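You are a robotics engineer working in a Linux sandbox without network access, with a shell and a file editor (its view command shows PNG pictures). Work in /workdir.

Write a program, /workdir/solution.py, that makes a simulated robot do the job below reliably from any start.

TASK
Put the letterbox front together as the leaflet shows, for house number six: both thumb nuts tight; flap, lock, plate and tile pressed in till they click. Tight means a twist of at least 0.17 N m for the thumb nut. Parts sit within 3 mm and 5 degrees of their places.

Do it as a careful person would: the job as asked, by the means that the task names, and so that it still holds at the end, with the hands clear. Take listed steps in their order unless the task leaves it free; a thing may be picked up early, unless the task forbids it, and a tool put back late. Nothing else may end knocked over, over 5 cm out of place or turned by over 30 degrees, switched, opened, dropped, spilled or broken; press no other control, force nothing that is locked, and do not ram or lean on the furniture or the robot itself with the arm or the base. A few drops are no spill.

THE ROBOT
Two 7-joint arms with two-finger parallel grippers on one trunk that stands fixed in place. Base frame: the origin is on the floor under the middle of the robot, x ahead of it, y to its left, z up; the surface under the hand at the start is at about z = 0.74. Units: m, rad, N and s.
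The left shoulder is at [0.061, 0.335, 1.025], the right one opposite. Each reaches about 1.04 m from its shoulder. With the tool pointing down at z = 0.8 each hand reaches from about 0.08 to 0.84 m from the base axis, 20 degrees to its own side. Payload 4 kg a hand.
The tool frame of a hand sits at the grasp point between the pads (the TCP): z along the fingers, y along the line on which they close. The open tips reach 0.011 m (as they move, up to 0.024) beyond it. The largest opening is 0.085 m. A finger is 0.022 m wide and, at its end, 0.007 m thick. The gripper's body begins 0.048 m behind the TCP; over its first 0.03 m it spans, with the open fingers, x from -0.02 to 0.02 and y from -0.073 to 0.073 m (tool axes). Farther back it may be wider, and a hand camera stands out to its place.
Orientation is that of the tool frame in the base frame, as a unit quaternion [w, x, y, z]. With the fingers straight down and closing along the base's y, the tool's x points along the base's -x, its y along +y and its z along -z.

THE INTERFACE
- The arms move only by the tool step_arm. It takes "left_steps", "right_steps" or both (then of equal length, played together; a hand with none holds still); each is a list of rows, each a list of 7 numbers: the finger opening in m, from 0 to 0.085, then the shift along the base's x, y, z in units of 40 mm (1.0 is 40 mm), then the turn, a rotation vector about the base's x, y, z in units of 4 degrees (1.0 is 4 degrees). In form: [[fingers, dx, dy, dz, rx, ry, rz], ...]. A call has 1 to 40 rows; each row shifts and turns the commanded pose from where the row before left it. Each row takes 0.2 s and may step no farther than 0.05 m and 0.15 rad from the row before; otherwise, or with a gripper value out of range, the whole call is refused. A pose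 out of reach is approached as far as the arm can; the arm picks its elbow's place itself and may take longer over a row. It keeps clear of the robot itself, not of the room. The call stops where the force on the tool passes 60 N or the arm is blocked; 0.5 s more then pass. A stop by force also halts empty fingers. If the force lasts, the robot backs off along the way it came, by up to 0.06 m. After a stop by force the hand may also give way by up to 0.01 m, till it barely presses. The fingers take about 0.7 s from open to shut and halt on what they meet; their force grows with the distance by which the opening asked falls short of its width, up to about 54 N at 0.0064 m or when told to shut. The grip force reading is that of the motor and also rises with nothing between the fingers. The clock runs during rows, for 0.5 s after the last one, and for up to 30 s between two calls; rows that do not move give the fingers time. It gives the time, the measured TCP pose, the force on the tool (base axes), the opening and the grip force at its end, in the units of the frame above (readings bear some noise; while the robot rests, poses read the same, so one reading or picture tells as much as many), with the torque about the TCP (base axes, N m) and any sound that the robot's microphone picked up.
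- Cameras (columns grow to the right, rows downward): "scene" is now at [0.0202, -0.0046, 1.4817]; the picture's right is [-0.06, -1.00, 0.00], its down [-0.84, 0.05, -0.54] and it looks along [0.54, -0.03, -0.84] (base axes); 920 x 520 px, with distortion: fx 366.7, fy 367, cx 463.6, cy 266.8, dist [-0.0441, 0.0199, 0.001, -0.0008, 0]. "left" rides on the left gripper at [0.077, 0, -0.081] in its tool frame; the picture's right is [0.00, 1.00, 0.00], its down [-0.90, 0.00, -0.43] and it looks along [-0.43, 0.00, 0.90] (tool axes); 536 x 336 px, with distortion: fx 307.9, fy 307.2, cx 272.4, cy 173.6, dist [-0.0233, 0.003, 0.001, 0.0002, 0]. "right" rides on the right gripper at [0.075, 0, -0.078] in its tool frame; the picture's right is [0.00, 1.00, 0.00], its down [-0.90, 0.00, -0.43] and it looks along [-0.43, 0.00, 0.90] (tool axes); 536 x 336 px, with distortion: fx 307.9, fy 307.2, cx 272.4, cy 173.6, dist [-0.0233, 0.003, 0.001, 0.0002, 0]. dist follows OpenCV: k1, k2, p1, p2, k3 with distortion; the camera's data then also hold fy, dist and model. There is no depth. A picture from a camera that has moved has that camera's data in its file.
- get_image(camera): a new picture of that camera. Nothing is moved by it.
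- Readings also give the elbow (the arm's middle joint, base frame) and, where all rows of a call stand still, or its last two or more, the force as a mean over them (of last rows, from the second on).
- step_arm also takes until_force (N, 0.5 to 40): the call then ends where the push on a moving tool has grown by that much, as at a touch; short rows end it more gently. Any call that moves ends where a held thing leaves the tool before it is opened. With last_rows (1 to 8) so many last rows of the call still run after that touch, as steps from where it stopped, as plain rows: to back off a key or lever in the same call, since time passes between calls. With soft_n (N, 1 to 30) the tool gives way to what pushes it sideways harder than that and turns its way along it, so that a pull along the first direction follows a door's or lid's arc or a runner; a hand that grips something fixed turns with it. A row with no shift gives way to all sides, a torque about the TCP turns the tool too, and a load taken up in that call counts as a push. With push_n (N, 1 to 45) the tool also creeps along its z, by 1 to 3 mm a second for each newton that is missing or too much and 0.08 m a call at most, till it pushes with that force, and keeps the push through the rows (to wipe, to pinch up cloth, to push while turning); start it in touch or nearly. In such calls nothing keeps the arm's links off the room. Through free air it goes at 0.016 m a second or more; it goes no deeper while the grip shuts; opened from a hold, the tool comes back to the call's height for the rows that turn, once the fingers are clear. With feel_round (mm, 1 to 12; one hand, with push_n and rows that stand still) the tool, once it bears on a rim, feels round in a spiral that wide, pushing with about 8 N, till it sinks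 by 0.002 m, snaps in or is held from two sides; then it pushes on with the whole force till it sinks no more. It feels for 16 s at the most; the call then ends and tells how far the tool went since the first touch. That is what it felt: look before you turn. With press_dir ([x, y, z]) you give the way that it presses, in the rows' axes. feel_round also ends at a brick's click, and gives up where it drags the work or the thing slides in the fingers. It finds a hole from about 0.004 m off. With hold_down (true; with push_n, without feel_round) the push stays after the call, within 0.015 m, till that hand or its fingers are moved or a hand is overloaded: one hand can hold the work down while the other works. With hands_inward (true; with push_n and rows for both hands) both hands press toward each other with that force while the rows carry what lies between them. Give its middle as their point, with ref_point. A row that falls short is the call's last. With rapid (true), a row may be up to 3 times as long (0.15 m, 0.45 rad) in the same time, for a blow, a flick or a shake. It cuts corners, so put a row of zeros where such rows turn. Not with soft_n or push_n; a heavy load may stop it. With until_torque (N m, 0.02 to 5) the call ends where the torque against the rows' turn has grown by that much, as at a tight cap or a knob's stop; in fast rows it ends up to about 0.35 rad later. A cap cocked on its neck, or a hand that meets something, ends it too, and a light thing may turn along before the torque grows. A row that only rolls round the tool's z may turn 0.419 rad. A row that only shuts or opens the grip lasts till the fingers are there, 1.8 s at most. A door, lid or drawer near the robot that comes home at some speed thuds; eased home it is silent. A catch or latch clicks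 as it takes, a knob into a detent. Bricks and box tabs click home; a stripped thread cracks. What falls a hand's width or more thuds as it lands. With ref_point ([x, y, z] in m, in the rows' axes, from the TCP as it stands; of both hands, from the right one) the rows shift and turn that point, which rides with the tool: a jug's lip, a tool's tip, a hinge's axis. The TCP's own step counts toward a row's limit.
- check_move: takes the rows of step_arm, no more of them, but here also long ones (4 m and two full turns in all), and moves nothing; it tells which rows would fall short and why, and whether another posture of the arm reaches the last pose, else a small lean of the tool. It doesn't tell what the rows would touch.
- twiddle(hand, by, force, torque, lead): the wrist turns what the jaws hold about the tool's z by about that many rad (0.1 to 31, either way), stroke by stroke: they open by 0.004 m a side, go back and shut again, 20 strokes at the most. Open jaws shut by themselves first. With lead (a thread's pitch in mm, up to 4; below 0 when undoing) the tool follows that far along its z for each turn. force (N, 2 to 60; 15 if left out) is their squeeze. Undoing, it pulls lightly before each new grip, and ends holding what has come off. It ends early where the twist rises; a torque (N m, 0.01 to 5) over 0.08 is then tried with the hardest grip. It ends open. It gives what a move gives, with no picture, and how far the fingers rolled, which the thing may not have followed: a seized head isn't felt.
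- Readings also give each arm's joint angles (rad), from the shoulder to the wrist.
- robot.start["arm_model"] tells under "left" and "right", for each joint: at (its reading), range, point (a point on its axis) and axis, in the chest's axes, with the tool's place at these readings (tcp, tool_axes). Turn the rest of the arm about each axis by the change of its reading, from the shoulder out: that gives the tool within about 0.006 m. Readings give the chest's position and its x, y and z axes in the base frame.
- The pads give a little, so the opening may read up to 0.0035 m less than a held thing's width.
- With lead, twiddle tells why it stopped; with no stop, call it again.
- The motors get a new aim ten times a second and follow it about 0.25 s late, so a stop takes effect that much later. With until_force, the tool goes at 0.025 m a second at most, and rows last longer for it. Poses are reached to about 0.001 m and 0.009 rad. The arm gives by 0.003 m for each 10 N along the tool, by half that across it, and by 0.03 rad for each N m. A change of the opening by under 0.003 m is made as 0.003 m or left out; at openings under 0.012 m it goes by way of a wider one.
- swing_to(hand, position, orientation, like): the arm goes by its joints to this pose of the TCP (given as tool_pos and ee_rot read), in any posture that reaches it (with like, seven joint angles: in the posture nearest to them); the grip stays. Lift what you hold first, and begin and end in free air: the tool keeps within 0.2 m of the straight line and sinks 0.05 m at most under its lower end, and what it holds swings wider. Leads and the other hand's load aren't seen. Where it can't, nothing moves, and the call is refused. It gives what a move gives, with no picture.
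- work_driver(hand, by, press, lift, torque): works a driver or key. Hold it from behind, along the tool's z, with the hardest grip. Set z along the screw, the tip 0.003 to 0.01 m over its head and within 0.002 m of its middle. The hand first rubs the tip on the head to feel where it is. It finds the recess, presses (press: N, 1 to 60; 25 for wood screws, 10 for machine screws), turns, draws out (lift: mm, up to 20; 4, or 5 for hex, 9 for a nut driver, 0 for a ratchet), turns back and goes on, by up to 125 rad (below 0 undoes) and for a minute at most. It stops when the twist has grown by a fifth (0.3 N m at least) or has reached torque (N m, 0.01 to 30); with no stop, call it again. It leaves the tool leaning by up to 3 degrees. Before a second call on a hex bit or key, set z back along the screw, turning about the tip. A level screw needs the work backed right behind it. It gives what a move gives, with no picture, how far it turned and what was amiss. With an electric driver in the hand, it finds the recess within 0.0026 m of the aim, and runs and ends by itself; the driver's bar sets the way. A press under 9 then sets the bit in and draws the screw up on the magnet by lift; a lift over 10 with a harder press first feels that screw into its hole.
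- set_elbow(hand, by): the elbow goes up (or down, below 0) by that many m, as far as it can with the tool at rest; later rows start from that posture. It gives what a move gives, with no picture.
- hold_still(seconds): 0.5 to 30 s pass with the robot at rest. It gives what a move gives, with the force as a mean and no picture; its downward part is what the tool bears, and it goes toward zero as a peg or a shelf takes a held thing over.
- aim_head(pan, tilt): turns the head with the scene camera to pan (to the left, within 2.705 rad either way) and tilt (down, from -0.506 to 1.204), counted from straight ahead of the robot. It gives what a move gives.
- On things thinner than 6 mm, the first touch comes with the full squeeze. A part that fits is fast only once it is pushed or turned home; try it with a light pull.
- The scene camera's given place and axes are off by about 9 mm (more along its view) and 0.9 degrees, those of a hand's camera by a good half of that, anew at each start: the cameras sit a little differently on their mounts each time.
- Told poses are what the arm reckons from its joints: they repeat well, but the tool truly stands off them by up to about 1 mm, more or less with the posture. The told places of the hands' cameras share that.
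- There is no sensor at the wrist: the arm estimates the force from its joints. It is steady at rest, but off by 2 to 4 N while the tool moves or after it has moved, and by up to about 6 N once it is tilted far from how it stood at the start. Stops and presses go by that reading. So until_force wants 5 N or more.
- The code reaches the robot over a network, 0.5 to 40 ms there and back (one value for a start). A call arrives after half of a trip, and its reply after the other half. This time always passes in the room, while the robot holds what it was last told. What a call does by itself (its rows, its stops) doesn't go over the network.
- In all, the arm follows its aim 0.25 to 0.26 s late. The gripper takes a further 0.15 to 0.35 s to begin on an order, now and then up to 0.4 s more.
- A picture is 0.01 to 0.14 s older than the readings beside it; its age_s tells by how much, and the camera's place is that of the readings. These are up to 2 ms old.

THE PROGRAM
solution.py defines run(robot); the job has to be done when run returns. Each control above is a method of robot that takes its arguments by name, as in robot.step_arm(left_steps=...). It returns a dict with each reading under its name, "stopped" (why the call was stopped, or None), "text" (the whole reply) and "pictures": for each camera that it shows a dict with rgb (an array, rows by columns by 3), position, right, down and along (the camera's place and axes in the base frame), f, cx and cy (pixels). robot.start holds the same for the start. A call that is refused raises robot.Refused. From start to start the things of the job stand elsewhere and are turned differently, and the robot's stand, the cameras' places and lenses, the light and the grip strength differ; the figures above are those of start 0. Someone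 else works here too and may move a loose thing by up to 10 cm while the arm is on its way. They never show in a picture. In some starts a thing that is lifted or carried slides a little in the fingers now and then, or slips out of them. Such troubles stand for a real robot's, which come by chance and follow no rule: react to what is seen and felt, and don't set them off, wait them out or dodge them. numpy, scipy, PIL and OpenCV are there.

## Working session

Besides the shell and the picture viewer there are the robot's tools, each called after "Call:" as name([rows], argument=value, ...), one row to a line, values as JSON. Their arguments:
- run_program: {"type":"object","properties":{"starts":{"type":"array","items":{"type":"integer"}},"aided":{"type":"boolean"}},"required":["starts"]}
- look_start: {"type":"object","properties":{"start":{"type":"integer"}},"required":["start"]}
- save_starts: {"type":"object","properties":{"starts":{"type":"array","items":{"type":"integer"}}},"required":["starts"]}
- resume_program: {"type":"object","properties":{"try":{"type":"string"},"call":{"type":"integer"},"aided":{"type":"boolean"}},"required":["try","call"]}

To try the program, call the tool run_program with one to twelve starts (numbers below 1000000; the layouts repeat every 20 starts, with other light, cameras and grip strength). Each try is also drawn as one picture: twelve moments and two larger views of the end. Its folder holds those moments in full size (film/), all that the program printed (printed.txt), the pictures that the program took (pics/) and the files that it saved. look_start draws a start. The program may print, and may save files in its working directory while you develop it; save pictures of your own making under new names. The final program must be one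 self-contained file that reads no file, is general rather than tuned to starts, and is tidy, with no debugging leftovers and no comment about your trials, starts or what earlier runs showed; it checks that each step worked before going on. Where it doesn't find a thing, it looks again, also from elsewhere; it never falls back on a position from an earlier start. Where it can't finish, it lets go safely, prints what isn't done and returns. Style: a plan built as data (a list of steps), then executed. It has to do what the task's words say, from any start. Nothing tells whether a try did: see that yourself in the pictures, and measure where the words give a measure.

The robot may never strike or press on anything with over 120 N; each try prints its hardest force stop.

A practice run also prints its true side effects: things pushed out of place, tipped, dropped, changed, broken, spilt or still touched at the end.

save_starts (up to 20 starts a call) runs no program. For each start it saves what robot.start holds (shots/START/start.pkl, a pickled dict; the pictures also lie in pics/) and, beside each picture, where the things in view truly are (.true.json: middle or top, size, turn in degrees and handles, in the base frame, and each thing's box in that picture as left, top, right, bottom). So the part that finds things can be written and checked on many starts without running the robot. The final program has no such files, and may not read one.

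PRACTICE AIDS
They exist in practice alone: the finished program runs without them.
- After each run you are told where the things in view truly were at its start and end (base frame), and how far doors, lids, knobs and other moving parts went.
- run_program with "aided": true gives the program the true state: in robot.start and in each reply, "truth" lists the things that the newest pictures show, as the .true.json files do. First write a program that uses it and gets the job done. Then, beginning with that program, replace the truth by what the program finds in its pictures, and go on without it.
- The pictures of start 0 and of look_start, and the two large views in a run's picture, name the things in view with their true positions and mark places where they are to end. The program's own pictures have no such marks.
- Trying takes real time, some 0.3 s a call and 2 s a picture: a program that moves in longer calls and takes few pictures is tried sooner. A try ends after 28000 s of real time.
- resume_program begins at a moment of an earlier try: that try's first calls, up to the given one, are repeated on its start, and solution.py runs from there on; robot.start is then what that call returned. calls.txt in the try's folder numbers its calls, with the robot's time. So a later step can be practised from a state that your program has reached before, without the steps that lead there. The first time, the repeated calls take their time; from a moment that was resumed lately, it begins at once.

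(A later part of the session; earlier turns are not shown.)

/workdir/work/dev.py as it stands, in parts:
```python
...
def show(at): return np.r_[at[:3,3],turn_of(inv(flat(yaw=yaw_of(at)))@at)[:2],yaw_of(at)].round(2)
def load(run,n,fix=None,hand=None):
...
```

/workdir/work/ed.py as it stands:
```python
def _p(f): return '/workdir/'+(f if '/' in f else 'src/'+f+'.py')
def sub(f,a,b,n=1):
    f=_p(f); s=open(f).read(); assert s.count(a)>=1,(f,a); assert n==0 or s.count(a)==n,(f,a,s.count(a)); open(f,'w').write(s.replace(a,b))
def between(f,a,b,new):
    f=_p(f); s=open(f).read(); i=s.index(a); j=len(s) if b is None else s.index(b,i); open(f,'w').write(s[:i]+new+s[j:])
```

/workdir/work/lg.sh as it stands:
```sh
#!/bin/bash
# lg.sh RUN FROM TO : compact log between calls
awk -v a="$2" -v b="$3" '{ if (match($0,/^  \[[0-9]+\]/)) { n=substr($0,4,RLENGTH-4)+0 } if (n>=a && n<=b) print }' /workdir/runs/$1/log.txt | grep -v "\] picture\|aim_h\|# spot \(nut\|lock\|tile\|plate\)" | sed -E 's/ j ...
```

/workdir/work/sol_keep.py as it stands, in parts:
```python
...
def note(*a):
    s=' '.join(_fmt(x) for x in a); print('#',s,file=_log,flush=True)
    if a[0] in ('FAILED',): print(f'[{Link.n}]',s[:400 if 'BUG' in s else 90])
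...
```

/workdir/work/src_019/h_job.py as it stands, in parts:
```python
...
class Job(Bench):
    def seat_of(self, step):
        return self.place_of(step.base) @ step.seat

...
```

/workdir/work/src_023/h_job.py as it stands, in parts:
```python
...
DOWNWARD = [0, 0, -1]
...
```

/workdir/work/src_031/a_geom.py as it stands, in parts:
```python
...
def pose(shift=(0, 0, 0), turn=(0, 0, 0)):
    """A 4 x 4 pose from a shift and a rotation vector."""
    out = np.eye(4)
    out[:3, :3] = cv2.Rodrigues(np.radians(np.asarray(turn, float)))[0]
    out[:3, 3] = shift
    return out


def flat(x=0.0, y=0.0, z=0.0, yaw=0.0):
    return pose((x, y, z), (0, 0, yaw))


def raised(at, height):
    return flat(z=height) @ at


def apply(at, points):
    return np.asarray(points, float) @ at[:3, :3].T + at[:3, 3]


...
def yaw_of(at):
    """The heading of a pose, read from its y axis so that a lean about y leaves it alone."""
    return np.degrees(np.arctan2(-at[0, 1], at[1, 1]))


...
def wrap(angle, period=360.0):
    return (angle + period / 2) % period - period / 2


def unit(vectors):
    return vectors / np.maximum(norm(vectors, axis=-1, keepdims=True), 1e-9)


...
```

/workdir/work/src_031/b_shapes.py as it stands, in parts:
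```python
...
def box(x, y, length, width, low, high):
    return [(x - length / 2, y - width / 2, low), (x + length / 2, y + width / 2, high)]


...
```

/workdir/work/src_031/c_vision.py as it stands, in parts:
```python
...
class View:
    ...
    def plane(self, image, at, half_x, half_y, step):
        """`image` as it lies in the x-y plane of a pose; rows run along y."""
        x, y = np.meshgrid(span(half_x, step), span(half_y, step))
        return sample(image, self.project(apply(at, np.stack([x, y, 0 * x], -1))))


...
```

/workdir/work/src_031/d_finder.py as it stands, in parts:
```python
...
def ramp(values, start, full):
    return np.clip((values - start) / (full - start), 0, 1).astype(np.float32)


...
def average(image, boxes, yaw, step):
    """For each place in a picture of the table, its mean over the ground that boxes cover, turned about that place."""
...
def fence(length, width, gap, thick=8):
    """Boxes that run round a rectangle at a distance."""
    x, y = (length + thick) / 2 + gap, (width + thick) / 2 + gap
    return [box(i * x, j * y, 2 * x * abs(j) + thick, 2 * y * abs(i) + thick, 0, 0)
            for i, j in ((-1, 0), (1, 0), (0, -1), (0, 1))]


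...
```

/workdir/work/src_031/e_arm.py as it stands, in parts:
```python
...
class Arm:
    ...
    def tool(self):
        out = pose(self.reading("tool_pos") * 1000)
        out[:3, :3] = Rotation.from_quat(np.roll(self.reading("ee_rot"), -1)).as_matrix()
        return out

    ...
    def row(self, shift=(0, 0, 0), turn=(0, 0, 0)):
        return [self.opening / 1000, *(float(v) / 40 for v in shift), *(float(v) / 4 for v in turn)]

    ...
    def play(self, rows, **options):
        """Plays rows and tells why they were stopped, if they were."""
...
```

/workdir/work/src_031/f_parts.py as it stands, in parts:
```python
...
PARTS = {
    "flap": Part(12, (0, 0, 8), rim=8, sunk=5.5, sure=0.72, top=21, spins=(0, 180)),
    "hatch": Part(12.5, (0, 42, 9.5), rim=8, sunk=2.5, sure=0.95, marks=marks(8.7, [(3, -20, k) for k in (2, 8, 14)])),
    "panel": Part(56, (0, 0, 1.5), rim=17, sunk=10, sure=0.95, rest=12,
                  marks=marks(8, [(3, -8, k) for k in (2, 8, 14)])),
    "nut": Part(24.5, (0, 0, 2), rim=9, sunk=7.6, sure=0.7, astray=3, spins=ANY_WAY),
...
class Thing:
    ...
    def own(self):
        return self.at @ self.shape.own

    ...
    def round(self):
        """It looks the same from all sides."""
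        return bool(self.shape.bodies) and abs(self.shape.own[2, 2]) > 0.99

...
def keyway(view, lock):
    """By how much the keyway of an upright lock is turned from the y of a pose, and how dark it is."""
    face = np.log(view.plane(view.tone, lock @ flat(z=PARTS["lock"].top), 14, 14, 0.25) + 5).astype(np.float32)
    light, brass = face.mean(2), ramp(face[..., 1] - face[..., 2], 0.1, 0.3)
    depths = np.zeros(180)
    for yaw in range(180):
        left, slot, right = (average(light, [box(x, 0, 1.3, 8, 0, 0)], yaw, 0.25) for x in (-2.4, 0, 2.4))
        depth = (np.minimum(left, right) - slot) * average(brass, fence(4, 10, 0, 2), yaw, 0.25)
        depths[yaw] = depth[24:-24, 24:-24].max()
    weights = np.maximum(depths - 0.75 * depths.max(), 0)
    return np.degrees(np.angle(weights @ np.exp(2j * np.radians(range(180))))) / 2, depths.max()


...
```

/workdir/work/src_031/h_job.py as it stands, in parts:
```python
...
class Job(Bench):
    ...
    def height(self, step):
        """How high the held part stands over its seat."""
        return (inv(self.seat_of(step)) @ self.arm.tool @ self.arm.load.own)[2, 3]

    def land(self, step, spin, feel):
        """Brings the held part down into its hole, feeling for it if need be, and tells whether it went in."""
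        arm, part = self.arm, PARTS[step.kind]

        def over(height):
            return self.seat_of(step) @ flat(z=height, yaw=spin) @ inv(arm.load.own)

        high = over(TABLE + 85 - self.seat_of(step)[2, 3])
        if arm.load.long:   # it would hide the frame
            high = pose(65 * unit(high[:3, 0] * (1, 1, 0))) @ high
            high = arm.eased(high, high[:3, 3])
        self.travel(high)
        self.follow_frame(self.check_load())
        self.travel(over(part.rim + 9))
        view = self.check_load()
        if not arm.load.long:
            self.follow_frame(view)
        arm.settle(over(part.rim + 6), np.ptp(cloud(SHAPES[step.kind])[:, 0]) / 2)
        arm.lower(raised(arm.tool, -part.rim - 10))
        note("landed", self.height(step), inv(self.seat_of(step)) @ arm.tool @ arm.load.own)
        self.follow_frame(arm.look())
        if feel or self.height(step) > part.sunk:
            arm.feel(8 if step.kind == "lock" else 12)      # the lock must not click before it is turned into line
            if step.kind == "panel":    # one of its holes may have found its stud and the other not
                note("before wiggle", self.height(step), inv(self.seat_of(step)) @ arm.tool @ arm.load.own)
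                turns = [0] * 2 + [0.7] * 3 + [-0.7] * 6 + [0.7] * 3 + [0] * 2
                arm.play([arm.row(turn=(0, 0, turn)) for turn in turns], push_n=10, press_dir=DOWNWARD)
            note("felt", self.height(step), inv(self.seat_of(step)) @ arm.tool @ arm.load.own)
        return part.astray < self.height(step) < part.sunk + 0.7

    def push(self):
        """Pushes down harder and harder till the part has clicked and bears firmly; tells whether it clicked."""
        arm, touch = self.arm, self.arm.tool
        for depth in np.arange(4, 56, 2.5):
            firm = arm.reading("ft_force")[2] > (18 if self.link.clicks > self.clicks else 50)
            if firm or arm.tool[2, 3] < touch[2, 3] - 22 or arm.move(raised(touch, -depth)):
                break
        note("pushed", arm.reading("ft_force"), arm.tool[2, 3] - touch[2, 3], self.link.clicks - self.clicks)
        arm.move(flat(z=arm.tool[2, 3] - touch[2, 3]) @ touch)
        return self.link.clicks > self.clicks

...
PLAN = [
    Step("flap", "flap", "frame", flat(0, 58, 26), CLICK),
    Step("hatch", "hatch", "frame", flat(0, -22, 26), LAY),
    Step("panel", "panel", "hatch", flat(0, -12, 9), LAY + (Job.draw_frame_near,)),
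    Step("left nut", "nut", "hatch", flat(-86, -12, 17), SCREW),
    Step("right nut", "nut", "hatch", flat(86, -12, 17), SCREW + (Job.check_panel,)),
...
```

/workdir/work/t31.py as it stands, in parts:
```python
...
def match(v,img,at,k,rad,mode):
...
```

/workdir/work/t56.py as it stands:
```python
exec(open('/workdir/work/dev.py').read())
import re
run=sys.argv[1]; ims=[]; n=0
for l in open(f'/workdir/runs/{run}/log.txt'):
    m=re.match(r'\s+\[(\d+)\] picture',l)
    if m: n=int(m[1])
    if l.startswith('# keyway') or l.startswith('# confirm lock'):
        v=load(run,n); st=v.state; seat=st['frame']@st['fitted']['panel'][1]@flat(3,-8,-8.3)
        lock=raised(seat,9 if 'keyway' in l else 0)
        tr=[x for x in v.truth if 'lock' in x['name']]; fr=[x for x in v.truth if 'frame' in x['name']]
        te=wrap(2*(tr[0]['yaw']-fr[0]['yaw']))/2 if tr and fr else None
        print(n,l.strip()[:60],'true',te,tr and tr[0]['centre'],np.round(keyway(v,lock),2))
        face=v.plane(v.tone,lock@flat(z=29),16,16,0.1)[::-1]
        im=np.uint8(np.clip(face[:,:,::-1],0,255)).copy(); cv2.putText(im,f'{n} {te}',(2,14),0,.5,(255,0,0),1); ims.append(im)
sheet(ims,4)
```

View /workdir/work/a.png

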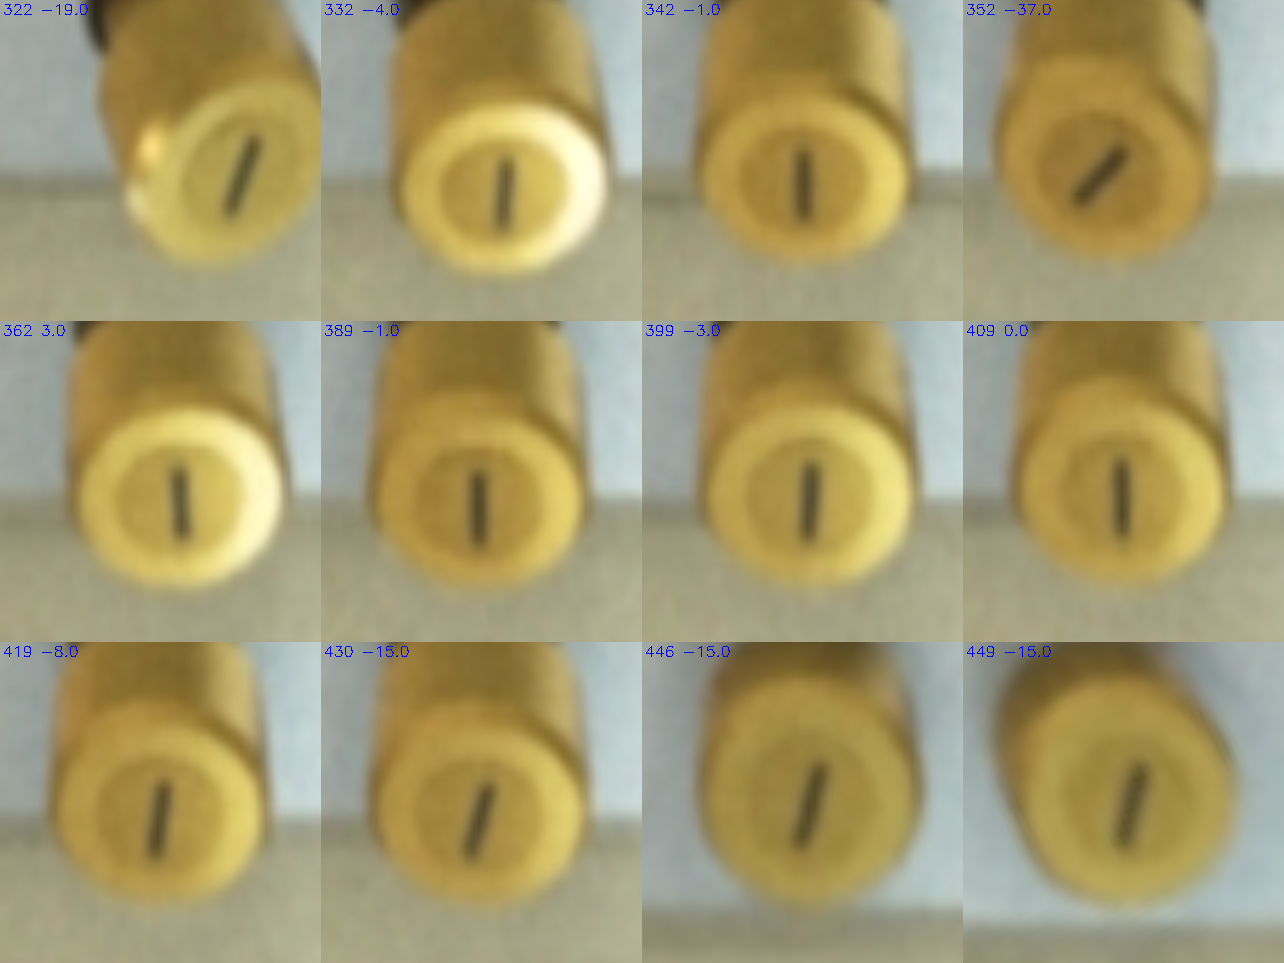

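```bash
cd /workdir && cat > work/t57.py <<'EOF'
exec(open('/workdir/work/dev.py').read())
import re
D=[]
for d in sorted(glob.glob('/workdir/runs/0[123]*_start*')):
    run=os.path.basename(d); n=0
    if not os.path.exists(d+'/log.txt'): continue
    for l in open(d+'/log.txt'):
        m=re.match(r'\s+\[(\d+)\] picture',l)
        if m: n=int(m[1])
        if l.startswith('# keyway') or l.startswith('# confirm lock'):
            try:
                v=load(run+'/../'+run,n); st=v.state; seat=st['frame']@st['fitted']['panel'][1]@flat(3,-8,-8.3)
                tr=[x for x in v.truth if 'lock' in x['name']][0]
            except Exception as e: continue
            lock=raised(seat,9 if 'keyway' in l else 0)
            true=wrap(2*(tr['yaw']-yaw_of(lock)))/2
            there=norm(np.array(tr['centre'][:2])*1000-lock[:2,3])<7 and tr['tilt']<25
            D.append((run,n,'keyway' in l,there,true,tr['tilt'],v.plane(v.tone,lock@flat(z=29),14,14,0.25).astype(np.float32)))
print(len(D),sum(d[3] for d in D)); pickle.dump(D,open('/workdir/work/keys.pkl','wb'))
EOF
python3 work/t57.py
cat > work/t58.py <<'EOF'
exec(open('/workdir/work/dev.py').read())
from multiprocessing import Pool
cv2.setNumThreads(1)
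D=pickle.load(open('/workdir/work/keys.pkl','rb'))
def profile(light,brass):
    depths=np.zeros(180)
    for yaw in range(180):
        left, slot, right = (average(light, [box(x, 0, 1.3, 8, 0, 0)], yaw, 0.25) for x in (-2.4, 0, 2.4))
        depths[yaw]=((np.minimum(left, right) - slot) * average(brass, fence(4, 10, 0, 2), yaw, 0.25))[24:-24, 24:-24].max()
    return depths
def mean(depths,near=90):
    w=np.maximum(depths - 0.75 * depths.max(), 0)*(np.abs(wrap(2*(np.arange(180)-depths.argmax())))<=2*near)
    return np.degrees(np.angle(w @ np.exp(2j * np.radians(range(180))))) / 2, depths.max()
def job(d):
    face=np.log(d[-1]+5); brass=ramp(face[..., 1] - face[..., 2], 0.1, 0.3)
    a=profile(face.mean(2),brass); b=profile(np.ascontiguousarray(face[...,:2].mean(2)),brass)
    return dict(old=mean(a),rg=mean(b),rgn=mean(b,15)),b
with Pool(2) as p: R=p.map(job,D)
pickle.dump(R,open('/workdir/work/t58.pkl','wb'))
there=np.array([d[3] for d in D]); true=np.array([d[4] for d in D])
for k in R[0][0]:
    E=np.array([r[0][k] for r in R]); e=wrap(2*(E[:,0]-true))/2
    print(k,'|e| pct',np.percentile(np.abs(e[there]),(50,90,97,99,100)).round(1),'depth',np.percentile(E[there,1],(0,1,10,50)).round(2),'absent',E[~there,1].round(2))
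    print('   ',[(D[i][0],D[i][1],round(true[i]),round(e[i]),D[i][5]) for i in np.where(there&(np.abs(e)>3))[0]][:24])
EOF
time python3 work/t58.py
```

```text
253 253
old |e| pct [ 0.5  1.7  3.8  9.7 36.8] depth [0.27 0.3  0.37 0.47] absent []
    [('018_start48', 237, -1, -3, 3), ('021_start43', 400, -63, 6, 12), ('026_start76', 228, -64, 4, 5), ('028_start83', 430, 49, 4, 7), ('032_start93', 342, -1, 37, 11), ('032_start93', 352, -37, -5, 10), ('032_start93', 409, 1, 9, 7), ('032_start93', 419, -7, 15, 7), ('032_start93', 430, -14, 11, 7)]
rg |e| pct [0.6 1.5 2.4 4.2 6. ] depth [0.27 0.32 0.41 0.51] absent []
    [('018_start48', 237, -1, -4, 3), ('021_start43', 400, -63, 6, 12), ('026_start76', 228, -64, 4, 5), ('028_start83', 430, 49, 4, 7), ('032_start93', 352, -37, -5, 10)]
rgn |e| pct [0.5 1.4 2.3 4.3 6. ] depth [0.27 0.32 0.41 0.51] absent []
    [('018_start48', 237, -1, -4, 3), ('021_start43', 400, -63, 6, 12), ('026_start76', 228, -64, 4, 5), ('028_start83', 430, 49, 4, 7), ('032_start93', 352, -37, -5, 10)]
real	3m27.125s
user	6m48.203s
sys	0m0.140s
```

```bash
cd /workdir && cat > work/e25.py <<'EOF'
from ed import *
sub('f_parts', '''    """By how much the keyway of an upright lock is turned from the y of a pose, and how dark it is."""
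''', '''    """By how much the keyway of an upright lock is turned from the y of a pose, and how dark it is.

    Blue is left out, as brass shows hardly any of it in the shade.
    """
''')
sub('f_parts', 'light, brass = face.mean(2), ramp(', 'light, brass = face[..., :2].mean(2), ramp(')
sub('f_parts', '''    weights = np.maximum(depths - 0.75 * depths.max(), 0)
''', '''    near_peak = np.abs(wrap(2 * (np.arange(180) - depths.argmax()))) <= 30
    weights = np.maximum(depths - 0.75 * depths.max(), 0) * near_peak
''')
EOF
cd work && python3 e25.py; cd ..; python3 work/t56.py 032_start93 | cut -c1-130; python3 - <<'EOF'
import pickle,numpy as np
D=pickle.load(open('/workdir/work/keys.pkl','rb'))
t=np.array([d[4] for d in D if not d[2]]); print(len(t),np.sort(np.abs(t))[::-1][:14].round(1),np.median(np.abs(t)))
print([(d[0],round(d[4],1)) for d in D if not d[2] and abs(d[4])>2.6])
EOF
```

```text
322 # keyway -19.70 0.41 true -19.0 [0.405, 0.039, 0.788] [-19.65   0.43]
332 # keyway -2.77 0.27 true -4.0 [0.405, 0.04, 0.789] [-4.96  0.32]
342 # keyway 36.42 0.37 true -1.0 [0.406, 0.041, 0.788] [-0.25  0.36]
352 # keyway -41.63 0.39 true -37.0 [0.406, 0.042, 0.788] [-41.38   0.42]
362 # keyway 4.11 0.33 true 3.0 [0.406, 0.041, 0.789] [4.18 0.39]
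389 # keyway 2.85 0.38 true -1.0 [0.406, 0.041, 0.789] [0.07 0.42]
399 # keyway -2.85 0.38 true -3.0 [0.406, 0.041, 0.788] [-3.3   0.43]
409 # keyway 7.46 0.37 true 0.0 [0.406, 0.041, 0.788] [0.66 0.41]
419 # keyway 7.33 0.35 true -8.0 [0.406, 0.041, 0.788] [-7.48  0.39]
430 # keyway -2.82 0.34 true -15.0 [0.406, 0.041, 0.788] [-15.3    0.39]
446 # confirm lock [0.9 0.1 -0.0 -0.0 0.0 -0.0] 0.79 0.91 14.43  true -15.0 [0.407, 0.041, 0.781] [-14.42   0.41]
449 # confirm lock [0.7 -0.0 0.0 0.0 0.0 0.0] 1.00 0.70 13.86 No true -15.0 [0.407, 0.041, 0.781] [-13.92   0.4 ]
81 [31.  14.5 14.4  4.2  3.7  2.5  2.3  1.9  1.7  1.7  1.7  1.6  1.4  1.4] 0.5668137926063537
[('018_start45', np.float64(3.7)), ('018_start48', np.float64(-31.0)), ('018_start53', np.float64(-4.2)), ('032_start93', np.float64(-14.5)), ('032_start93', np.float64(-14.4))]
```

```bash
cd /workdir && grep -h "^# FAILED" runs/032*/log.txt | grep -c BUG; bash work/lg.sh 032_start95 100 146 160 | grep -v "# chose\|swing" | tail -42
```

```text
0
# held hatch [0.1 -0.0 -0.1 0.0 0.0 0.1] 0.78
# base [381.2 27.8 739.9 -0.0 0.0 -92.1] 0.99
[116] 242.9 l  [400.2 27.2 816.8 -0.1 -0.1 87.6] F [-1.1, -1.5, -3.5] w 12.7 
# held hatch [0.9 0.1 1.2 -0.0 -0.1 0.1] 0.88
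[118] 243.9 l  [400.4 26.9 815.0 -0.2 -0.1 87.6] F [0.4, -1.5, -4.9] w 12.7 
[119] 244.9 l  [400.4 27.1 813.9 -0.1 -0.1 87.6] F [0.7, -0.5, -4.2] w 12.7 
[120] 246.4 l UF [399.9 26.9 807.4 0.3 -0.2 87.6] F [-0.7, 0.3, -4.0] w 12.7 ["stopped in row 5 (left hand): touch
# landed 8.01 [0.0 -0.6 8.0 -0.6 0.1 -0.0]
# base [381.4 29.1 740.3 -0.0 -0.0 -92.0] 0.86
[122] 250.5 l {'push_n': 12, 'feel_round': 3, 'press_dir': [0, 0, -1]} [400.2 26.4 801.0 4.6 -0.1 87.5] F [0.1, -2.9, -2.2] w 12.7 ['the left tool went since th
# felt 4.80 [1.7 -2.9 4.8 -4.9 0.1 -0.2]
[123] 251.4 l  [400.4 26.1 816.1 4.4 -0.1 87.5] F [-1.0, -0.9, -4.9] w 12.7 
[124] 254.2 l  [397.5 -36.8 858.7 0.1 -0.2 87.6] F [-0.5, -0.2, -5.0] w 12.7 
# held hatch [-0.1 -0.5 -0.7 0.0 0.3 -0.1] 0.98
# base [380.9 27.9 739.9 -0.0 0.0 -92.1] 1.00
[126] 257.1 l  [400.0 27.7 817.1 -0.3 -0.0 87.6] F [-0.6, 0.1, -3.3] w 12.7 
# held hatch [0.3 0.1 -0.1 0.0 -0.0 0.1] 0.95
[128] 258.1 l  [400.1 27.4 815.1 -0.3 -0.0 87.6] F [-2.0, 1.0, -4.9] w 12.7 
[129] 259.0 l  [400.3 26.3 814.0 -0.3 -0.0 87.6] F [-0.8, 0.3, -3.9] w 12.7 
[130] 259.9 l  [399.9 27.1 814.1 -0.3 -0.0 87.6] F [-0.8, 0.4, -3.7] w 12.7 
[131] 261.3 l UF [399.9 27.0 807.3 -0.1 -0.1 87.6] F [-1.0, -1.0, -1.4] w 12.7 ["stopped in row 4 (left hand): touch
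# landed 7.62 [0.1 -0.1 7.6 -0.2 -0.0 0.0]
# base [381.3 27.9 740.2 -0.0 -0.0 -92.0] 0.87
[133] 266.2 l {'push_n': 12, 'feel_round': 3, 'press_dir': [0, 0, -1]} [402.5 25.4 801.3 4.4 -0.2 87.3] F [-1.0, 0.2, -2.4] w 12.7 ['the left tool went since th
# felt 4.92 [1.2 -0.3 4.9 -4.6 0.1 -0.3]
[134] 267.2 l  [402.2 25.5 815.8 4.5 -0.2 87.2] F [-0.5, -1.2, -4.6] w 12.7 
[135] 269.9 l  [398.4 -37.5 858.8 -0.1 -0.1 87.7] F [-1.1, 0.2, -3.5] w 12.7 
# held hatch [0.1 -0.4 -0.8 0.0 0.3 -0.1] 0.94
# base [381.1 27.7 739.9 -0.0 0.0 -92.1] 0.98
[137] 272.8 l  [400.5 26.8 817.2 -0.2 -0.1 87.7] F [-1.2, -0.5, -3.8] w 12.7 
# held hatch [0.4 0.1 -0.2 0.0 -0.1 0.2] 0.95
[139] 273.8 l  [399.1 26.9 815.1 -0.2 -0.1 87.7] F [0.3, -0.1, -5.0] w 12.7 
[140] 274.7 l  [400.6 26.7 814.0 -0.2 -0.1 87.7] F [-1.3, 0.0, -4.1] w 12.7 
[141] 275.7 l  [400.6 26.7 814.0 -0.2 -0.1 87.7] F [-1.3, 0.0, -4.1] w 12.7 
[142] 277.1 l UF [400.3 26.4 807.0 -0.1 -0.1 87.6] F [1.3, -1.5, -2.8] w 12.7 ["stopped in row 5 (left hand): touch
# landed 7.32 [0.4 0.1 7.3 -0.2 -0.0 -0.1]
# base [381.4 27.7 740.1 -0.0 -0.0 -92.1] 0.89
[144] 287.7 l {'push_n': 12, 'feel_round': 3, 'press_dir': [0, 0, -1]} [402.9 27.0 801.1 4.7 0.4 88.0] F [-1.2, 0.0, -3.7] w 12.7 ['the left tool went since the
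# felt 4.96 [0.3 -0.3 5.0 -4.9 -0.5 0.3]
[145] 288.6 l  [403.4 27.3 815.7 4.6 0.5 88.0] F [0.3, 0.6, -5.0] w 12.7 
# FAILED hatch the hatch does not go in 
[146] 289.4 l  [403.3 27.2 815.6 4.6 0.5 88.0] F [0.3, 0.6, -5.0] w 12.7 
```

```bash
cd /workdir && grep "^# FAILED" runs/02[4-9]*/log.txt runs/03*/log.txt | grep -v "hook\|028_start8[467]" | sed -E 's/^runs\/[^:]*:# FAILED //; s/(left|right) (nut|hand)/\2/g; s/row [0-9]+//' | cut -c1-110 | sort | uniq -c | sort -rn | head -30; ls -d runs/02[4-9]* runs/03* | wc -l; cat > work/t59.py <<'EOF'
exec(open('/workdir/work/dev.py').read())
for n in (117,121,127,132,138,143):
    v=load('032_start95',n); T={x['name']:flat(*np.array(x['centre'])*1000,x['yaw']) for x in v.truth}
    st=v.state; own=v.tool@st['load'][1]
    print(n,show(inv(T['letterbox frame'])@T['letterbox hatch']),'est',show(inv(st['frame'])@own),'hatch est-true',(own[:2,3]-T['letterbox hatch'][:2,3]).round(1),'frame',(st['frame'][:2,3]-T['letterbox frame'][:2,3]).round(1))
EOF
python3 work/t59.py; grep -n "gripped hatch\|landed\|felt" runs/032_start95/log.txt | sed -n 1,14p | cut -c1-150
```

```text
     12 nut the nut is not where it was 
     11 lock no lock is to be seen 
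     10 lock the lock is not where it was 
      5 nut the nut is not on its stud 
      3 nut the nut does not go in 
      3 nut the hand did not get there: stopped in  (hand): the held thing left the tool; the commanded pose is now th
      3 nut no nut is to be seen 
      3 hatch the hand did not get there: stopped in  (hand): the held thing left the tool; the commanded pose is now 
      2 tile the tile is not where it was 
      2 nut the fingers did not close on the nut 
      2 lock the frame is not where it was 
      2 hatch the hand did not get clear: stopped in  (hand): the held thing left the tool; the commanded pose is now 
      2 hatch the frame is not where it was 
      2 flap the hand did not get there: stopped in  (hand): the held thing left the tool; the commanded pose is now t
      2 flap the fingers did not close on the flap 
      1 tile the hand did not get there: stopped in  (hand): the held thing left the tool; the commanded pose is now t
      1 plate the plate is not where it was 
      1 panel the hand did not get there: stopped in  (hand): the held thing left the tool; the commanded pose is now 
      1 panel the hand did not get there: out of reach 
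      1 nut the nut slipped out of the fingers 
      1 nut the frame is not where it was 
      1 nut the fingers met something over the nut 
      1 lock the lock does not turn into line 
      1 lock the hand did not get there: stopped in  (hand): the held thing left the tool; the commanded pose is now t
      1 lock the hand did not get clear: stopped in  (hand): the held thing left the tool; the commanded pose is now t
      1 lock the fingers met something over the lock 
      1 hatch the hatch does not go in 
      1 flap the hand did not get clear: stopped in  (hand): the held thing left the tool; the commanded pose is now t
44
117 [ -1.2  -23.06  38.     0.     0.     0.  ] est [ -0.24 -22.09  43.12  -0.16  -0.01  -0.02] hatch est-true [ 0.1 -0.1] frame [-0.8  0.8]
121 [ -1.16 -24.06  29.     0.     0.     0.  ] est [  0.02 -22.62  34.01  -0.57   0.06  -0.02] hatch est-true [ 0.6 -0.4] frame [-0.8  0.8]
127 [ -1.2  -23.06  38.     0.     0.     0.  ] est [ -0.6  -21.89  43.24   0.09  -0.09   0.  ] hatch est-true [0.  0.3] frame [-1.1  0.9]
132 [ -1.2  -23.06  29.     0.     0.     0.  ] est [  0.06 -22.1   33.62  -0.16  -0.01   0.  ] hatch est-true [-0.2 -0.3] frame [-1.1  0.9]
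138 [ -1.2  -23.06  38.     0.     0.     0.  ] est [  0.12 -21.63  43.4    0.    -0.01   0.1 ] hatch est-true [ 0.5 -0.6] frame [-0.9  0.7]
143 [ -1.2  -23.06  28.     0.     0.     0.  ] est [  0.41 -21.91  33.32  -0.16  -0.01  -0.07] hatch est-true [ 0.2 -0.9] frame [-0.9  0.7]
124:# landed 1.87 [-0.2 -0.3 1.9 -0.0 0.0 -179.9]
167:# gripped hatch [468.1 326.3 740.6 -0.0 -0.0 83.7] 1.00 offset [0.1 -0.2 -0.3 -0.3 -0.2 0.2]
179:# landed 8.01 [0.0 -0.6 8.0 -0.6 0.1 -0.0]
183:# felt 4.80 [1.7 -2.9 4.8 -4.9 0.1 -0.2]
196:# landed 7.62 [0.1 -0.1 7.6 -0.2 -0.0 0.0]
200:# felt 4.92 [1.2 -0.3 4.9 -4.6 0.1 -0.3]
213:# landed 7.32 [0.4 0.1 7.3 -0.2 -0.0 -0.1]
217:# felt 4.96 [0.3 -0.3 5.0 -4.9 -0.5 0.3]
268:# gripped hatch [467.6 326.9 740.4 0.0 0.0 84.1] 1.00 offset [-0.1 -0.1 -0.4 -0.1 -0.2 0.2]
281:# landed 6.95 [0.5 -0.0 7.0 -0.6 0.1 0.1]
285:# felt 4.62 [0.0 -2.2 4.6 -4.7 -0.1 -0.3]
296:# landed 6.24 [-0.0 0.5 6.2 -0.4 0.1 -0.2]
300:# felt 4.01 [-0.2 0.0 4.0 -4.3 -0.5 -0.1]
313:# landed 7.47 [-0.0 0.2 7.5 -0.3 -0.3 -0.2]
```

```bash
cd /workdir && cat > work/t60.py <<'EOF'
exec(open('/workdir/work/dev.py').read())
import re,collections
C=collections.Counter()
for d in sorted(glob.glob('/workdir/runs/0[23]*_start*')):
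    run=os.path.basename(d); n=0; step=None
    if not os.path.exists(d+'/log.txt'): continue
    for l in open(d+'/log.txt'):
        m=re.match(r'\s+\[(\d+)\] picture',l)
        if m: n=int(m[1])
        if l.startswith('# STEP'): step=l[7:].strip()
        if l.startswith('# landed'): C[step,'landed']+=1
        if l.startswith('# felt') and step in('hatch','flap'):
            C[step,'felt']+=1
            x=[float(k) for k in re.findall(r'-?\d+\.\d+',l)]
            if x[0]>PARTS[step].sunk+.7:
                v=load(run,n)
                if not v.truth: continue
                T={t['name'].split()[-1]:flat(*np.array(t['centre'])*1000,t['yaw']) for t in v.truth}
                if 'frame' in T and step in T:
                    off=(inv(T['frame'])@T[step])[:2,3]-(0,-22 if step=='hatch' else 58)
                    print(run,step,'h',x[0],'tilt',x[4:6],round(x[6]),'true off',off.round(1))
print({k:v for k,v in C.items() if k[0] in('hatch','flap')})
EOF
python3 work/t60.py
```

```text
020_start44 hatch h 3.76 tilt [-3.6, 0.0] 0 true off [ 0. -3.]
020_start52 hatch h 3.77 tilt [-4.1, -0.0] 0 true off [-0.3 -0.1]
020_start59 flap h 8.81 tilt [0.4, 0.1] 180 true off [ 2. -0.]
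021_start47 hatch h 4.99 tilt [-4.8, 0.3] 0 true off [0.3 2. ]
022_start45 hatch h 3.4 tilt [0.9, -1.2] -1 true off [-3.  1.]
022_start45 hatch h 6.69 tilt [-0.7, 1.8] -4 true off [-3.  1.]
023_start55 hatch h 4.42 tilt [-4.9, -0.2] -2 true off [1.1 1. ]
023_start55 hatch h 6.96 tilt [-3.7, 0.0] -2 true off [-0.2 -0. ]
023_start55 hatch h 10.41 tilt [-1.7, 0.1] 0 true off [1.7 1. ]
024_start65 hatch h 6.64 tilt [0.2, -0.1] 1 true off [-0.4  1. ]
026_start74 hatch h 9.18 tilt [-6.7, 2.3] 4 true off [-0.7  1. ]
028_start85 hatch h 8.6 tilt [0.1, -0.2] 0 true off [-0.2 -0. ]
032_start95 hatch h 4.8 tilt [-4.9, 0.1] 0 true off [-1.2 -2.1]
032_start95 hatch h 4.92 tilt [-4.6, 0.1] 0 true off [-1.2 -1.1]
032_start95 hatch h 4.96 tilt [-4.9, -0.5] 0 true off [-1.2 -1.1]
032_start95 hatch h 4.62 tilt [-4.7, -0.1] 0 true off [-0.2 -1. ]
032_start95 hatch h 4.01 tilt [-4.3, -0.5] 0 true off [-0.2 -1. ]
032_start96 hatch h 7.26 tilt [0.1, -0.3] 2 true off [-0.  2.]
{('flap', 'landed'): 81, ('hatch', 'landed'): 96, ('hatch', 'felt'): 81, ('flap', 'felt'): 25}
```

```bash
cd /workdir && cat > work/e26.py <<'EOF'
from ed import *
sub('h_job', '''            note("felt", self.height(step)''', '''            elif step.kind == "hatch" and self.height(step) > part.sunk:
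                note("before tip", self.height(step), inv(self.seat_of(step)) @ arm.tool @ arm.load.own)
                self.tip_in()
            note("felt", self.height(step)''')
sub('h_job', '''    def push(self):''', '''    def tip_in(self):
        """If one side of the held part has dropped into its hole, slides it to the wall there and lets the rest down."""
        arm = self.arm
        upward = (arm.tool @ arm.load.own)[:3, 2]
        downhill, levelling = unit(upward * (1, 1, 0)), np.degrees(np.cross(upward, (0, 0, 1)))
        if norm(levelling) > 2:
            rows = [arm.row(0.6 * downhill)] * 5 + [arm.row(turn=levelling / 6)] * 6 + [arm.row(-0.5 * downhill)] * 2
            arm.play(rows + [arm.row()] * 2, push_n=6, press_dir=DOWNWARD)

    def push(self):''')
EOF
cd work && python3 e26.py; cd ..; sed -i 's/"""If one side of the held part has dropped into its hole, slides it to the wall there and lets the rest down."""/"""If one side of the held part has dropped into its hole, slides it to the wall there and levels it."""/' src/h_job.py
cat > work/hook_hatch.py <<'EOF'

# dev only: aim the hatch badly, and stop after the panel
_land=Job.land
_rng2=np.random.default_rng(5)
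def _bad_land(self,step,spin,feel):
    if step.kind=='hatch' and not getattr(self,'_bad',0):
        self._bad=1; arm=self.arm
        off=apply(flat(yaw=yaw_of(self.frame)),(0,1.6,0))
        arm.load.at=inv(arm.tool)@pose(off)@arm.tool@arm.load.at
    return _land(self,step,spin,feel)
Job.land=_bad_land
PLAN[:]=PLAN[:3]
EOF
bash work/mk.sh work/hook_hatch.py
```

```text
(no output)
```

Call:
run_program(starts=[95,97,98], aided=true)

```text
start 95: the program ran to its end; ended at 336 s after 175 calls; force stops 1, the hardest at 97 N; side effects: none; picture: runs/033_start95/film.png
truly, at the start (base frame, m): letterbox frame middle [0.382, 0.027, 0.757], turned -92.0 degrees; letterbox hatch middle [0.469, 0.326, 0.753], turned 83.0 degrees; face panel middle [0.333, 0.282, 0.756], turned -96.0 degrees; slot flap middle [0.235, 0.118, 0.75], turned -101.0 degrees; thumb nut middle [0.266, -0.149, 0.75], turned -114.0 degrees; thumb nut middle [0.407, -0.277, 0.75], turned -103.0 degrees; lock barrel middle [0.46, -0.153, 0.751], turned 59.0 degrees; mail plate middle [0.523, 0.002, 0.747], turned -93.0 degrees; number tile middle [0.54, -0.304, 0.747], turned -174.0 degrees; letterbox leaflet middle [0.679, 0.046, 0.873], turned -89.0 degrees; panel rest middle [0.333, 0.282, 0.746], turned -96.0 degrees; boxwood sprig middle [0.421, 0.5, 0.815], turned -90.0 degrees; boxwood sprig middle [0.501, 0.5, 0.815], turned -90.0 degrees
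truly, at the end (base frame, m): letterbox frame middle [0.39, 0.038, 0.757], turned -91.0 degrees; letterbox hatch middle [0.368, 0.038, 0.779], turned -91.0 degrees; face panel middle [0.356, 0.039, 0.78], turned -91.0 degrees; slot flap middle [0.448, 0.037, 0.777], turned -91.0 degrees; thumb nut middle [0.266, -0.149, 0.75], turned -114.0 degrees; thumb nut middle [0.407, -0.277, 0.75], turned -103.0 degrees; lock barrel middle [0.46, -0.153, 0.751], turned 59.0 degrees; mail plate middle [0.523, 0.002, 0.747], turned -93.0 degrees; number tile middle [0.54, -0.304, 0.747], turned -174.0 degrees; boxwood sprig middle [0.421, 0.5, 0.815], turned -90.0 degrees; boxwood sprig middle [0.421, 0.58, 0.815], turned -90.0 degrees; boxwood sprig middle [0.501, 0.5, 0.815], turned -90.0 degrees; boxwood sprig middle [0.501, 0.58, 0.815], turned -90.0 degrees; pot lid middle [0.295, 0.54, 0.762], turned -90.0 degrees; sprig block middle [0.46, 0.54, 0.76], turned -90.0 degrees; brass pot middle [0.295, 0.69, 0.771], turned -90.0 degrees
[94] FAILED hatch the frame is not where it was

start 97: the program ran to its end; ended at 315 s after 163 calls; force stops 0; side effects: none; picture: runs/033_start97/film.png
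truly, at the start (base frame, m): letterbox frame middle [0.396, -0.035, 0.757], turned 71.0 degrees; letterbox hatch middle [0.514, 0.254, 0.753], turned 100.0 degrees; face panel middle [0.342, 0.256, 0.756], turned -120.0 degrees; slot flap middle [0.595, -0.033, 0.75], turned 73.0 degrees; thumb nut middle [0.393, -0.219, 0.75], turned 155.0 degrees; thumb nut middle [0.347, -0.319, 0.75], turned -86.0 degrees; lock barrel middle [0.541, -0.215, 0.751], turned 14.0 degrees; mail plate middle [0.336, -0.25, 0.747], turned -63.0 degrees; number tile middle [0.447, -0.262, 0.747], turned 168.0 degrees; panel rest middle [0.342, 0.256, 0.746], turned -120.0 degrees; letterbox leaflet middle [0.778, 0.073, 0.873], turned -89.0 degrees; boxwood sprig middle [0.471, 0.45, 0.815], turned -90.0 degrees; boxwood sprig middle [0.551, 0.45, 0.815], turned -90.0 degrees
truly, at the end (base frame, m): letterbox frame middle [0.451, -0.047, 0.757], turned 71.0 degrees; letterbox hatch middle [0.472, -0.054, 0.779], turned 71.0 degrees; face panel middle [0.483, -0.058, 0.78], turned 71.0 degrees; slot flap middle [0.396, -0.029, 0.777], turned 72.0 degrees; thumb nut middle [0.393, -0.219, 0.75], turned 155.0 degrees; thumb nut middle [0.347, -0.319, 0.75], turned -86.0 degrees; lock barrel middle [0.541, -0.215, 0.751], turned 14.0 degrees; mail plate middle [0.336, -0.25, 0.747], turned -63.0 degrees; number tile middle [0.447, -0.262, 0.747], turned 168.0 degrees; boxwood sprig middle [0.471, 0.45, 0.815], turned -90.0 degrees; boxwood sprig middle [0.471, 0.53, 0.815], turned -90.0 degrees; pot lid middle [0.345, 0.49, 0.762], turned -90.0 degrees; boxwood sprig middle [0.551, 0.45, 0.815], turned -90.0 degrees; boxwood sprig middle [0.551, 0.53, 0.815], turned -90.0 degrees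; brass pot middle [0.345, 0.64, 0.771], turned -90.0 degrees; sprig block middle [0.51, 0.49, 0.76], turned -90.0 degrees
[44] FAILED flap the frame is not where it was

start 98: the program ran to its end; ended at 231 s after 127 calls; force stops 0; side effects: none; picture: runs/033_start98/film.png
truly, at the start (base frame, m): letterbox frame middle [0.481, 0.052, 0.757], turned -91.0 degrees; letterbox hatch middle [0.558, 0.346, 0.753], turned 79.0 degrees; face panel middle [0.363, 0.329, 0.756], turned -107.0 degrees; slot flap middle [0.336, 0.034, 0.75], turned -97.0 degrees; thumb nut middle [0.457, -0.124, 0.75], turned -69.0 degrees; thumb nut middle [0.402, -0.163, 0.75], turned -77.0 degrees; lock barrel middle [0.533, -0.12, 0.751], turned -166.0 degrees; mail plate middle [0.708, -0.046, 0.747], turned -9.0 degrees; number tile middle [0.597, -0.165, 0.747], turned 116.0 degrees; panel rest middle [0.363, 0.329, 0.746], turned -107.0 degrees; letterbox leaflet middle [0.801, 0.227, 0.873], turned -90.0 degrees; boxwood sprig middle [0.521, 0.55, 0.815], turned -90.0 degrees; boxwood sprig middle [0.601, 0.55, 0.815], turned -90.0 degrees
truly, at the end (base frame, m): letterbox frame middle [0.481, 0.052, 0.757], turned -91.0 degrees; letterbox hatch middle [0.458, 0.053, 0.779], turned -91.0 degrees; face panel middle [0.446, 0.053, 0.78], turned -91.0 degrees; slot flap middle [0.539, 0.051, 0.777], turned -91.0 degrees; thumb nut middle [0.457, -0.124, 0.75], turned -69.0 degrees; thumb nut middle [0.402, -0.163, 0.75], turned -77.0 degrees; lock barrel middle [0.533, -0.12, 0.751], turned -166.0 degrees; mail plate middle [0.708, -0.046, 0.747], turned -9.0 degrees; number tile middle [0.597, -0.165, 0.747], turned 116.0 degrees; boxwood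 sprig middle [0.521, 0.55, 0.815], turned -90.0 degrees; pot lid middle [0.395, 0.59, 0.762], turned -90.0 degrees; boxwood sprig middle [0.521, 0.63, 0.815], turned -90.0 degrees; panel rest middle [0.363, 0.329, 0.746], turned -107.0 degrees; boxwood sprig middle [0.601, 0.55, 0.815], turned -90.0 degrees; boxwood sprig middle [0.601, 0.63, 0.815], turned -90.0 degrees; brass pot middle [0.395, 0.74, 0.771], turned -90.0 degrees
```

```bash
cd /workdir && for s in 95 97 98; do echo == $s; sed -n '/STEP hatch/,/STEP panel/p' runs/033_start$s/log.txt | sed -E 's/ j \[[^]]*\]//' | grep -A9 "# landed" | grep -v "picture\|# base" | cut -c1-330 | head -24; done; grep -n "60 N\|passed" runs/033_start95/log.txt | cut -c1-300
```

```text
== 95
# landed 5.62 [0.0 0.1 5.6 -0.3 0.6 -0.0]
  [90] 173.7 step_ l {'push_n': 12, 'feel_round': 3, 'press_dir': [0, 0, -1]} [403.5 19.9 823.6 0.5 -1.9 89.8] F [-0.2, 0.7, -5.6] w 13.2 ['the left tool went since the first touch: [0.0021, -0.0076, 0.019]', 'stopped in row 3 (left hand): the force on the tool passed its limit at 97 N (the readings are from after the stop); the
# before tip 23.82 [8.3 1.9 23.8 -0.2 2.0 2.2]
  [91] 177.3 step_ l {'push_n': 6, 'press_dir': [0, 0, -1]} [403.9 15.3 809.2 0.7 0.1 88.9] F [0.3, -2.2, 2.2] w 13.2 
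# felt 9.59 [13.3 2.3 9.6 -0.5 0.0 1.2]
  [92] 178.2 step_ l  [403.8 15.9 822.1 -0.0 0.8 89.0] F [-2.1, -0.9, -2.3] w 12.7 
  [93] 180.8 step_ l  [398.3 -36.7 859.2 0.3 0.0 87.6] F [0.1, -0.1, -5.6] w 12.7 
--
# landed 7.25 [-0.0 0.4 7.2 0.0 -0.2 -0.2]
  [137] 276.9 step_ l {'push_n': 12, 'feel_round': 3, 'press_dir': [0, 0, -1]} [410.1 36.7 800.7 0.3 -0.2 89.3] F [-0.1, -0.7, -0.7] w 12.7 ['the left tool went since the first touch: [0.0014, -0.0013, -0.0067]', 'stopped in row 3 (left hand): it sank and bears again, or is held from two sides; the commanded pose is now the meas
# felt 0.58 [1.6 1.7 0.6 -0.3 0.0 -0.1]
  [138] 278.1 step_ l  [410.1 36.6 800.7 0.3 -0.2 89.3] F [-0.7, -1.2, -1.3] w 20.4 
  [139] 279.4 step_ l  [410.2 36.7 845.5 0.3 -0.2 89.3] F [-0.8, 0.3, -2.5] w 20.4 
# chose left 1.25 [(-43, 494, 56)]
  [141] 282.4 step_ l  [367.2 2.9 916.0 0.0 0.0 89.7] F [-0.3, -0.2, -0.3] w 85.2 
== 97
# landed 7.73 [-0.4 -0.2 7.7 -0.2 0.1 0.1]
  [125] 257.2 step_ l {'push_n': 12, 'feel_round': 3, 'press_dir': [0, 0, -1]} [432.5 -40.4 800.2 -0.2 -0.8 71.3] F [-0.1, -1.0, -0.4] w 12.8 ['the left tool went since the first touch: [0.0002, 0.0021, -0.0059]', 'stopped in row 3 (left hand): it sank and bears again, or is held from two sides; the commanded pose is now the mea
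# felt 0.80 [1.8 1.1 0.8 -0.2 -0.4 -0.2]
  [126] 258.4 step_ l  [432.5 -40.4 800.3 -0.2 -0.8 71.3] F [-0.2, 0.3, 1.1] w 20.3 
  [127] 259.7 step_ l  [432.3 -41.0 845.5 -0.2 -0.8 71.3] F [0.2, -0.9, 0.3] w 20.3 
# chose left 1.54 [(-62, 615, 70)]
  [129] 262.8 step_ l  [460.3 -86.9 915.7 -0.1 -0.3 71.3] F [-1.2, 1.3, 0.7] w 85.1 
== 98
# landed 6.68 [0.0 0.5 6.7 -0.1 0.1 -0.4]
  [91] 174.6 step_ l {'push_n': 12, 'feel_round': 3, 'press_dir': [0, 0, -1]} [499.9 50.8 806.0 0.6 -0.6 88.9] F [-0.1, 1.1, -1.3] w 12.7 ['the left tool went since the first touch: [-0.0024, -0.0003, -0.008]', 'stopped in row 3 (left hand): it sank and bears again, or is held from two sides; the commanded pose is now the measur
# felt -0.89 [0.3 -2.5 -0.9 -0.7 0.2 -0.1]
  [92] 175.7 step_ l  [500.0 50.8 806.2 0.6 -0.6 88.9] F [-0.3, 1.0, 1.8] w 20.4 
  [93] 177.1 step_ l  [500.5 50.7 851.5 0.6 -0.6 88.9] F [0.9, 0.2, 1.1] w 20.4 
# chose left 1.38 [(-52, 547, 61)]
  [95] 180.3 step_ l  [457.5 17.5 915.4 0.2 0.0 88.9] F [-0.3, -0.3, 0.8] w 85.2 
130:  [90] 173.7 step_ l {'push_n': 12, 'feel_round': 3, 'press_dir': [0, 0, -1]} [403.5 19.9 823.6 0.5 -1.9 89.8] F [-0.2, 0.7, -5.6] w 13.2 j [0.2 0.9 -1.0 1.7 0.9 1.1 0.1] ['the left tool went since the first touch: [0.0021, -0.0076, 0.019]', 'stopped in row 3 (left hand): the force on the tool p
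```

```bash
cd /workdir && sed -n 116,131p runs/033_start95/log.txt | sed -E 's/ j \[[^]]*\]//' | cut -c1-210; echo; grep -h "passed its limit" runs/0[0-3]*/log.txt | grep -o "\] [0-9.]* [a-z_]* [lr] \({[^}]*}\)\?\|limit at [0-9]* N" | paste - - | cut -c1-140 | sed -E 's/^\] [0-9.]+ //' | sort | uniq -c | sort -k1,1nr | head -30; grep -c "" /dev/null; grep -h "feel_round" runs/0[123]*/log.txt | wc -l; grep -l "passed its limit" runs/0[123]*/log.txt
```

```text
# gripped hatch [467.6 326.5 740.5 -0.0 -0.0 83.6] 1.00 offset [0.3 -0.1 -0.6 0.1 -0.1 0.2]
  [82] 159.5 step_ l  [426.5 330.9 803.7 -0.1 0.1 -96.5] F [-0.4, -0.2, -4.8] w 12.7 
  [83] 166.4 step_ l  [399.2 -39.1 858.1 0.2 0.1 87.5] F [0.4, -1.3, -2.9] w 12.7 
  [84] picture left
# held hatch [0.3 -0.1 0.1 0.0 0.1 0.1] 0.79
# base [380.9 28.2 739.9 -0.0 0.0 -92.1] 0.91
  [85] 169.3 step_ l  [401.7 27.6 817.0 0.2 0.2 87.6] F [-0.2, -1.5, -3.5] w 12.7 
  [86] picture left
# held hatch [0.2 0.0 0.1 -0.0 0.1 0.1] 1.00
  [87] 170.3 step_ l  [401.3 27.6 814.7 0.3 0.2 87.6] F [-1.0, -2.0, -3.9] w 12.7 
  [88] 171.9 step_ l {'until_force': 6} [401.7 27.4 805.4 0.5 -0.5 87.6] F [-0.6, 0.6, -4.0] w 12.7 ["stopped in row 6 (left hand): the force on the tool changed by as much as was asked; the commanded pose now 
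# landed 5.62 [0.0 0.1 5.6 -0.3 0.6 -0.0]
  [89] picture left
# base [381.1 28.2 740.2 -0.0 0.0 -92.1] 0.84
  [90] 173.7 step_ l {'push_n': 12, 'feel_round': 3, 'press_dir': [0, 0, -1]} [403.5 19.9 823.6 0.5 -1.9 89.8] F [-0.2, 0.7, -5.6] w 13.2 ['the left tool went since the first touch: [0.0021, -0.0076, 0.019]', '
# before tip 23.82 [8.3 1.9 23.8 -0.2 2.0 2.2]

      2 step_ l {'push_n': 12, 'feel_round': 3, 'press_dir': [0, 0, -1]}	limit at 60 N
      2 step_ r 	limit at 60 N
      1 limit at 60 N	] 109.4 step_ l {'push_n': 12, 'feel_round': 3, 'press_dir': [0, 0, -1]}
      1 limit at 60 N	] 112.2 step_ l {'push_n': 12, 'feel_round': 3, 'press_dir': [0, 0, -1]}
      1 limit at 60 N	] 164.6 step_ l {'push_n': 12, 'feel_round': 3, 'press_dir': [0, 0, -1]}
      1 limit at 60 N	] 221.4 step_ l 
      1 limit at 62 N	] 1183.7 step_ l 
      1 limit at 80 N	] 676.0 step_ l 
      1 limit at 80 N	limit at 80 N
      1 limit at 90 N	limit at 90 N
      1 step_ l 	limit at 62 N
      1 step_ l {'push_n': 12, 'feel_round': 3, 'press_dir': [0, 0, -1]}	limit at 97 N
      1 twidd r {'by': 20.0, 'force': 20, 'torque': 0.28, 'lead': 1.0}	limit at 60 N
0
306
runs/017_start30/log.txt
runs/018_start45/log.txt
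runs/019_start59/log.txt
runs/020_start59/log.txt
runs/022_start49/log.txt
runs/023_start50/log.txt
runs/023_start57/log.txt
runs/024_start63/log.txt
runs/026_start79/log.txt
runs/028_start85/log.txt
runs/033_start95/log.txt
```

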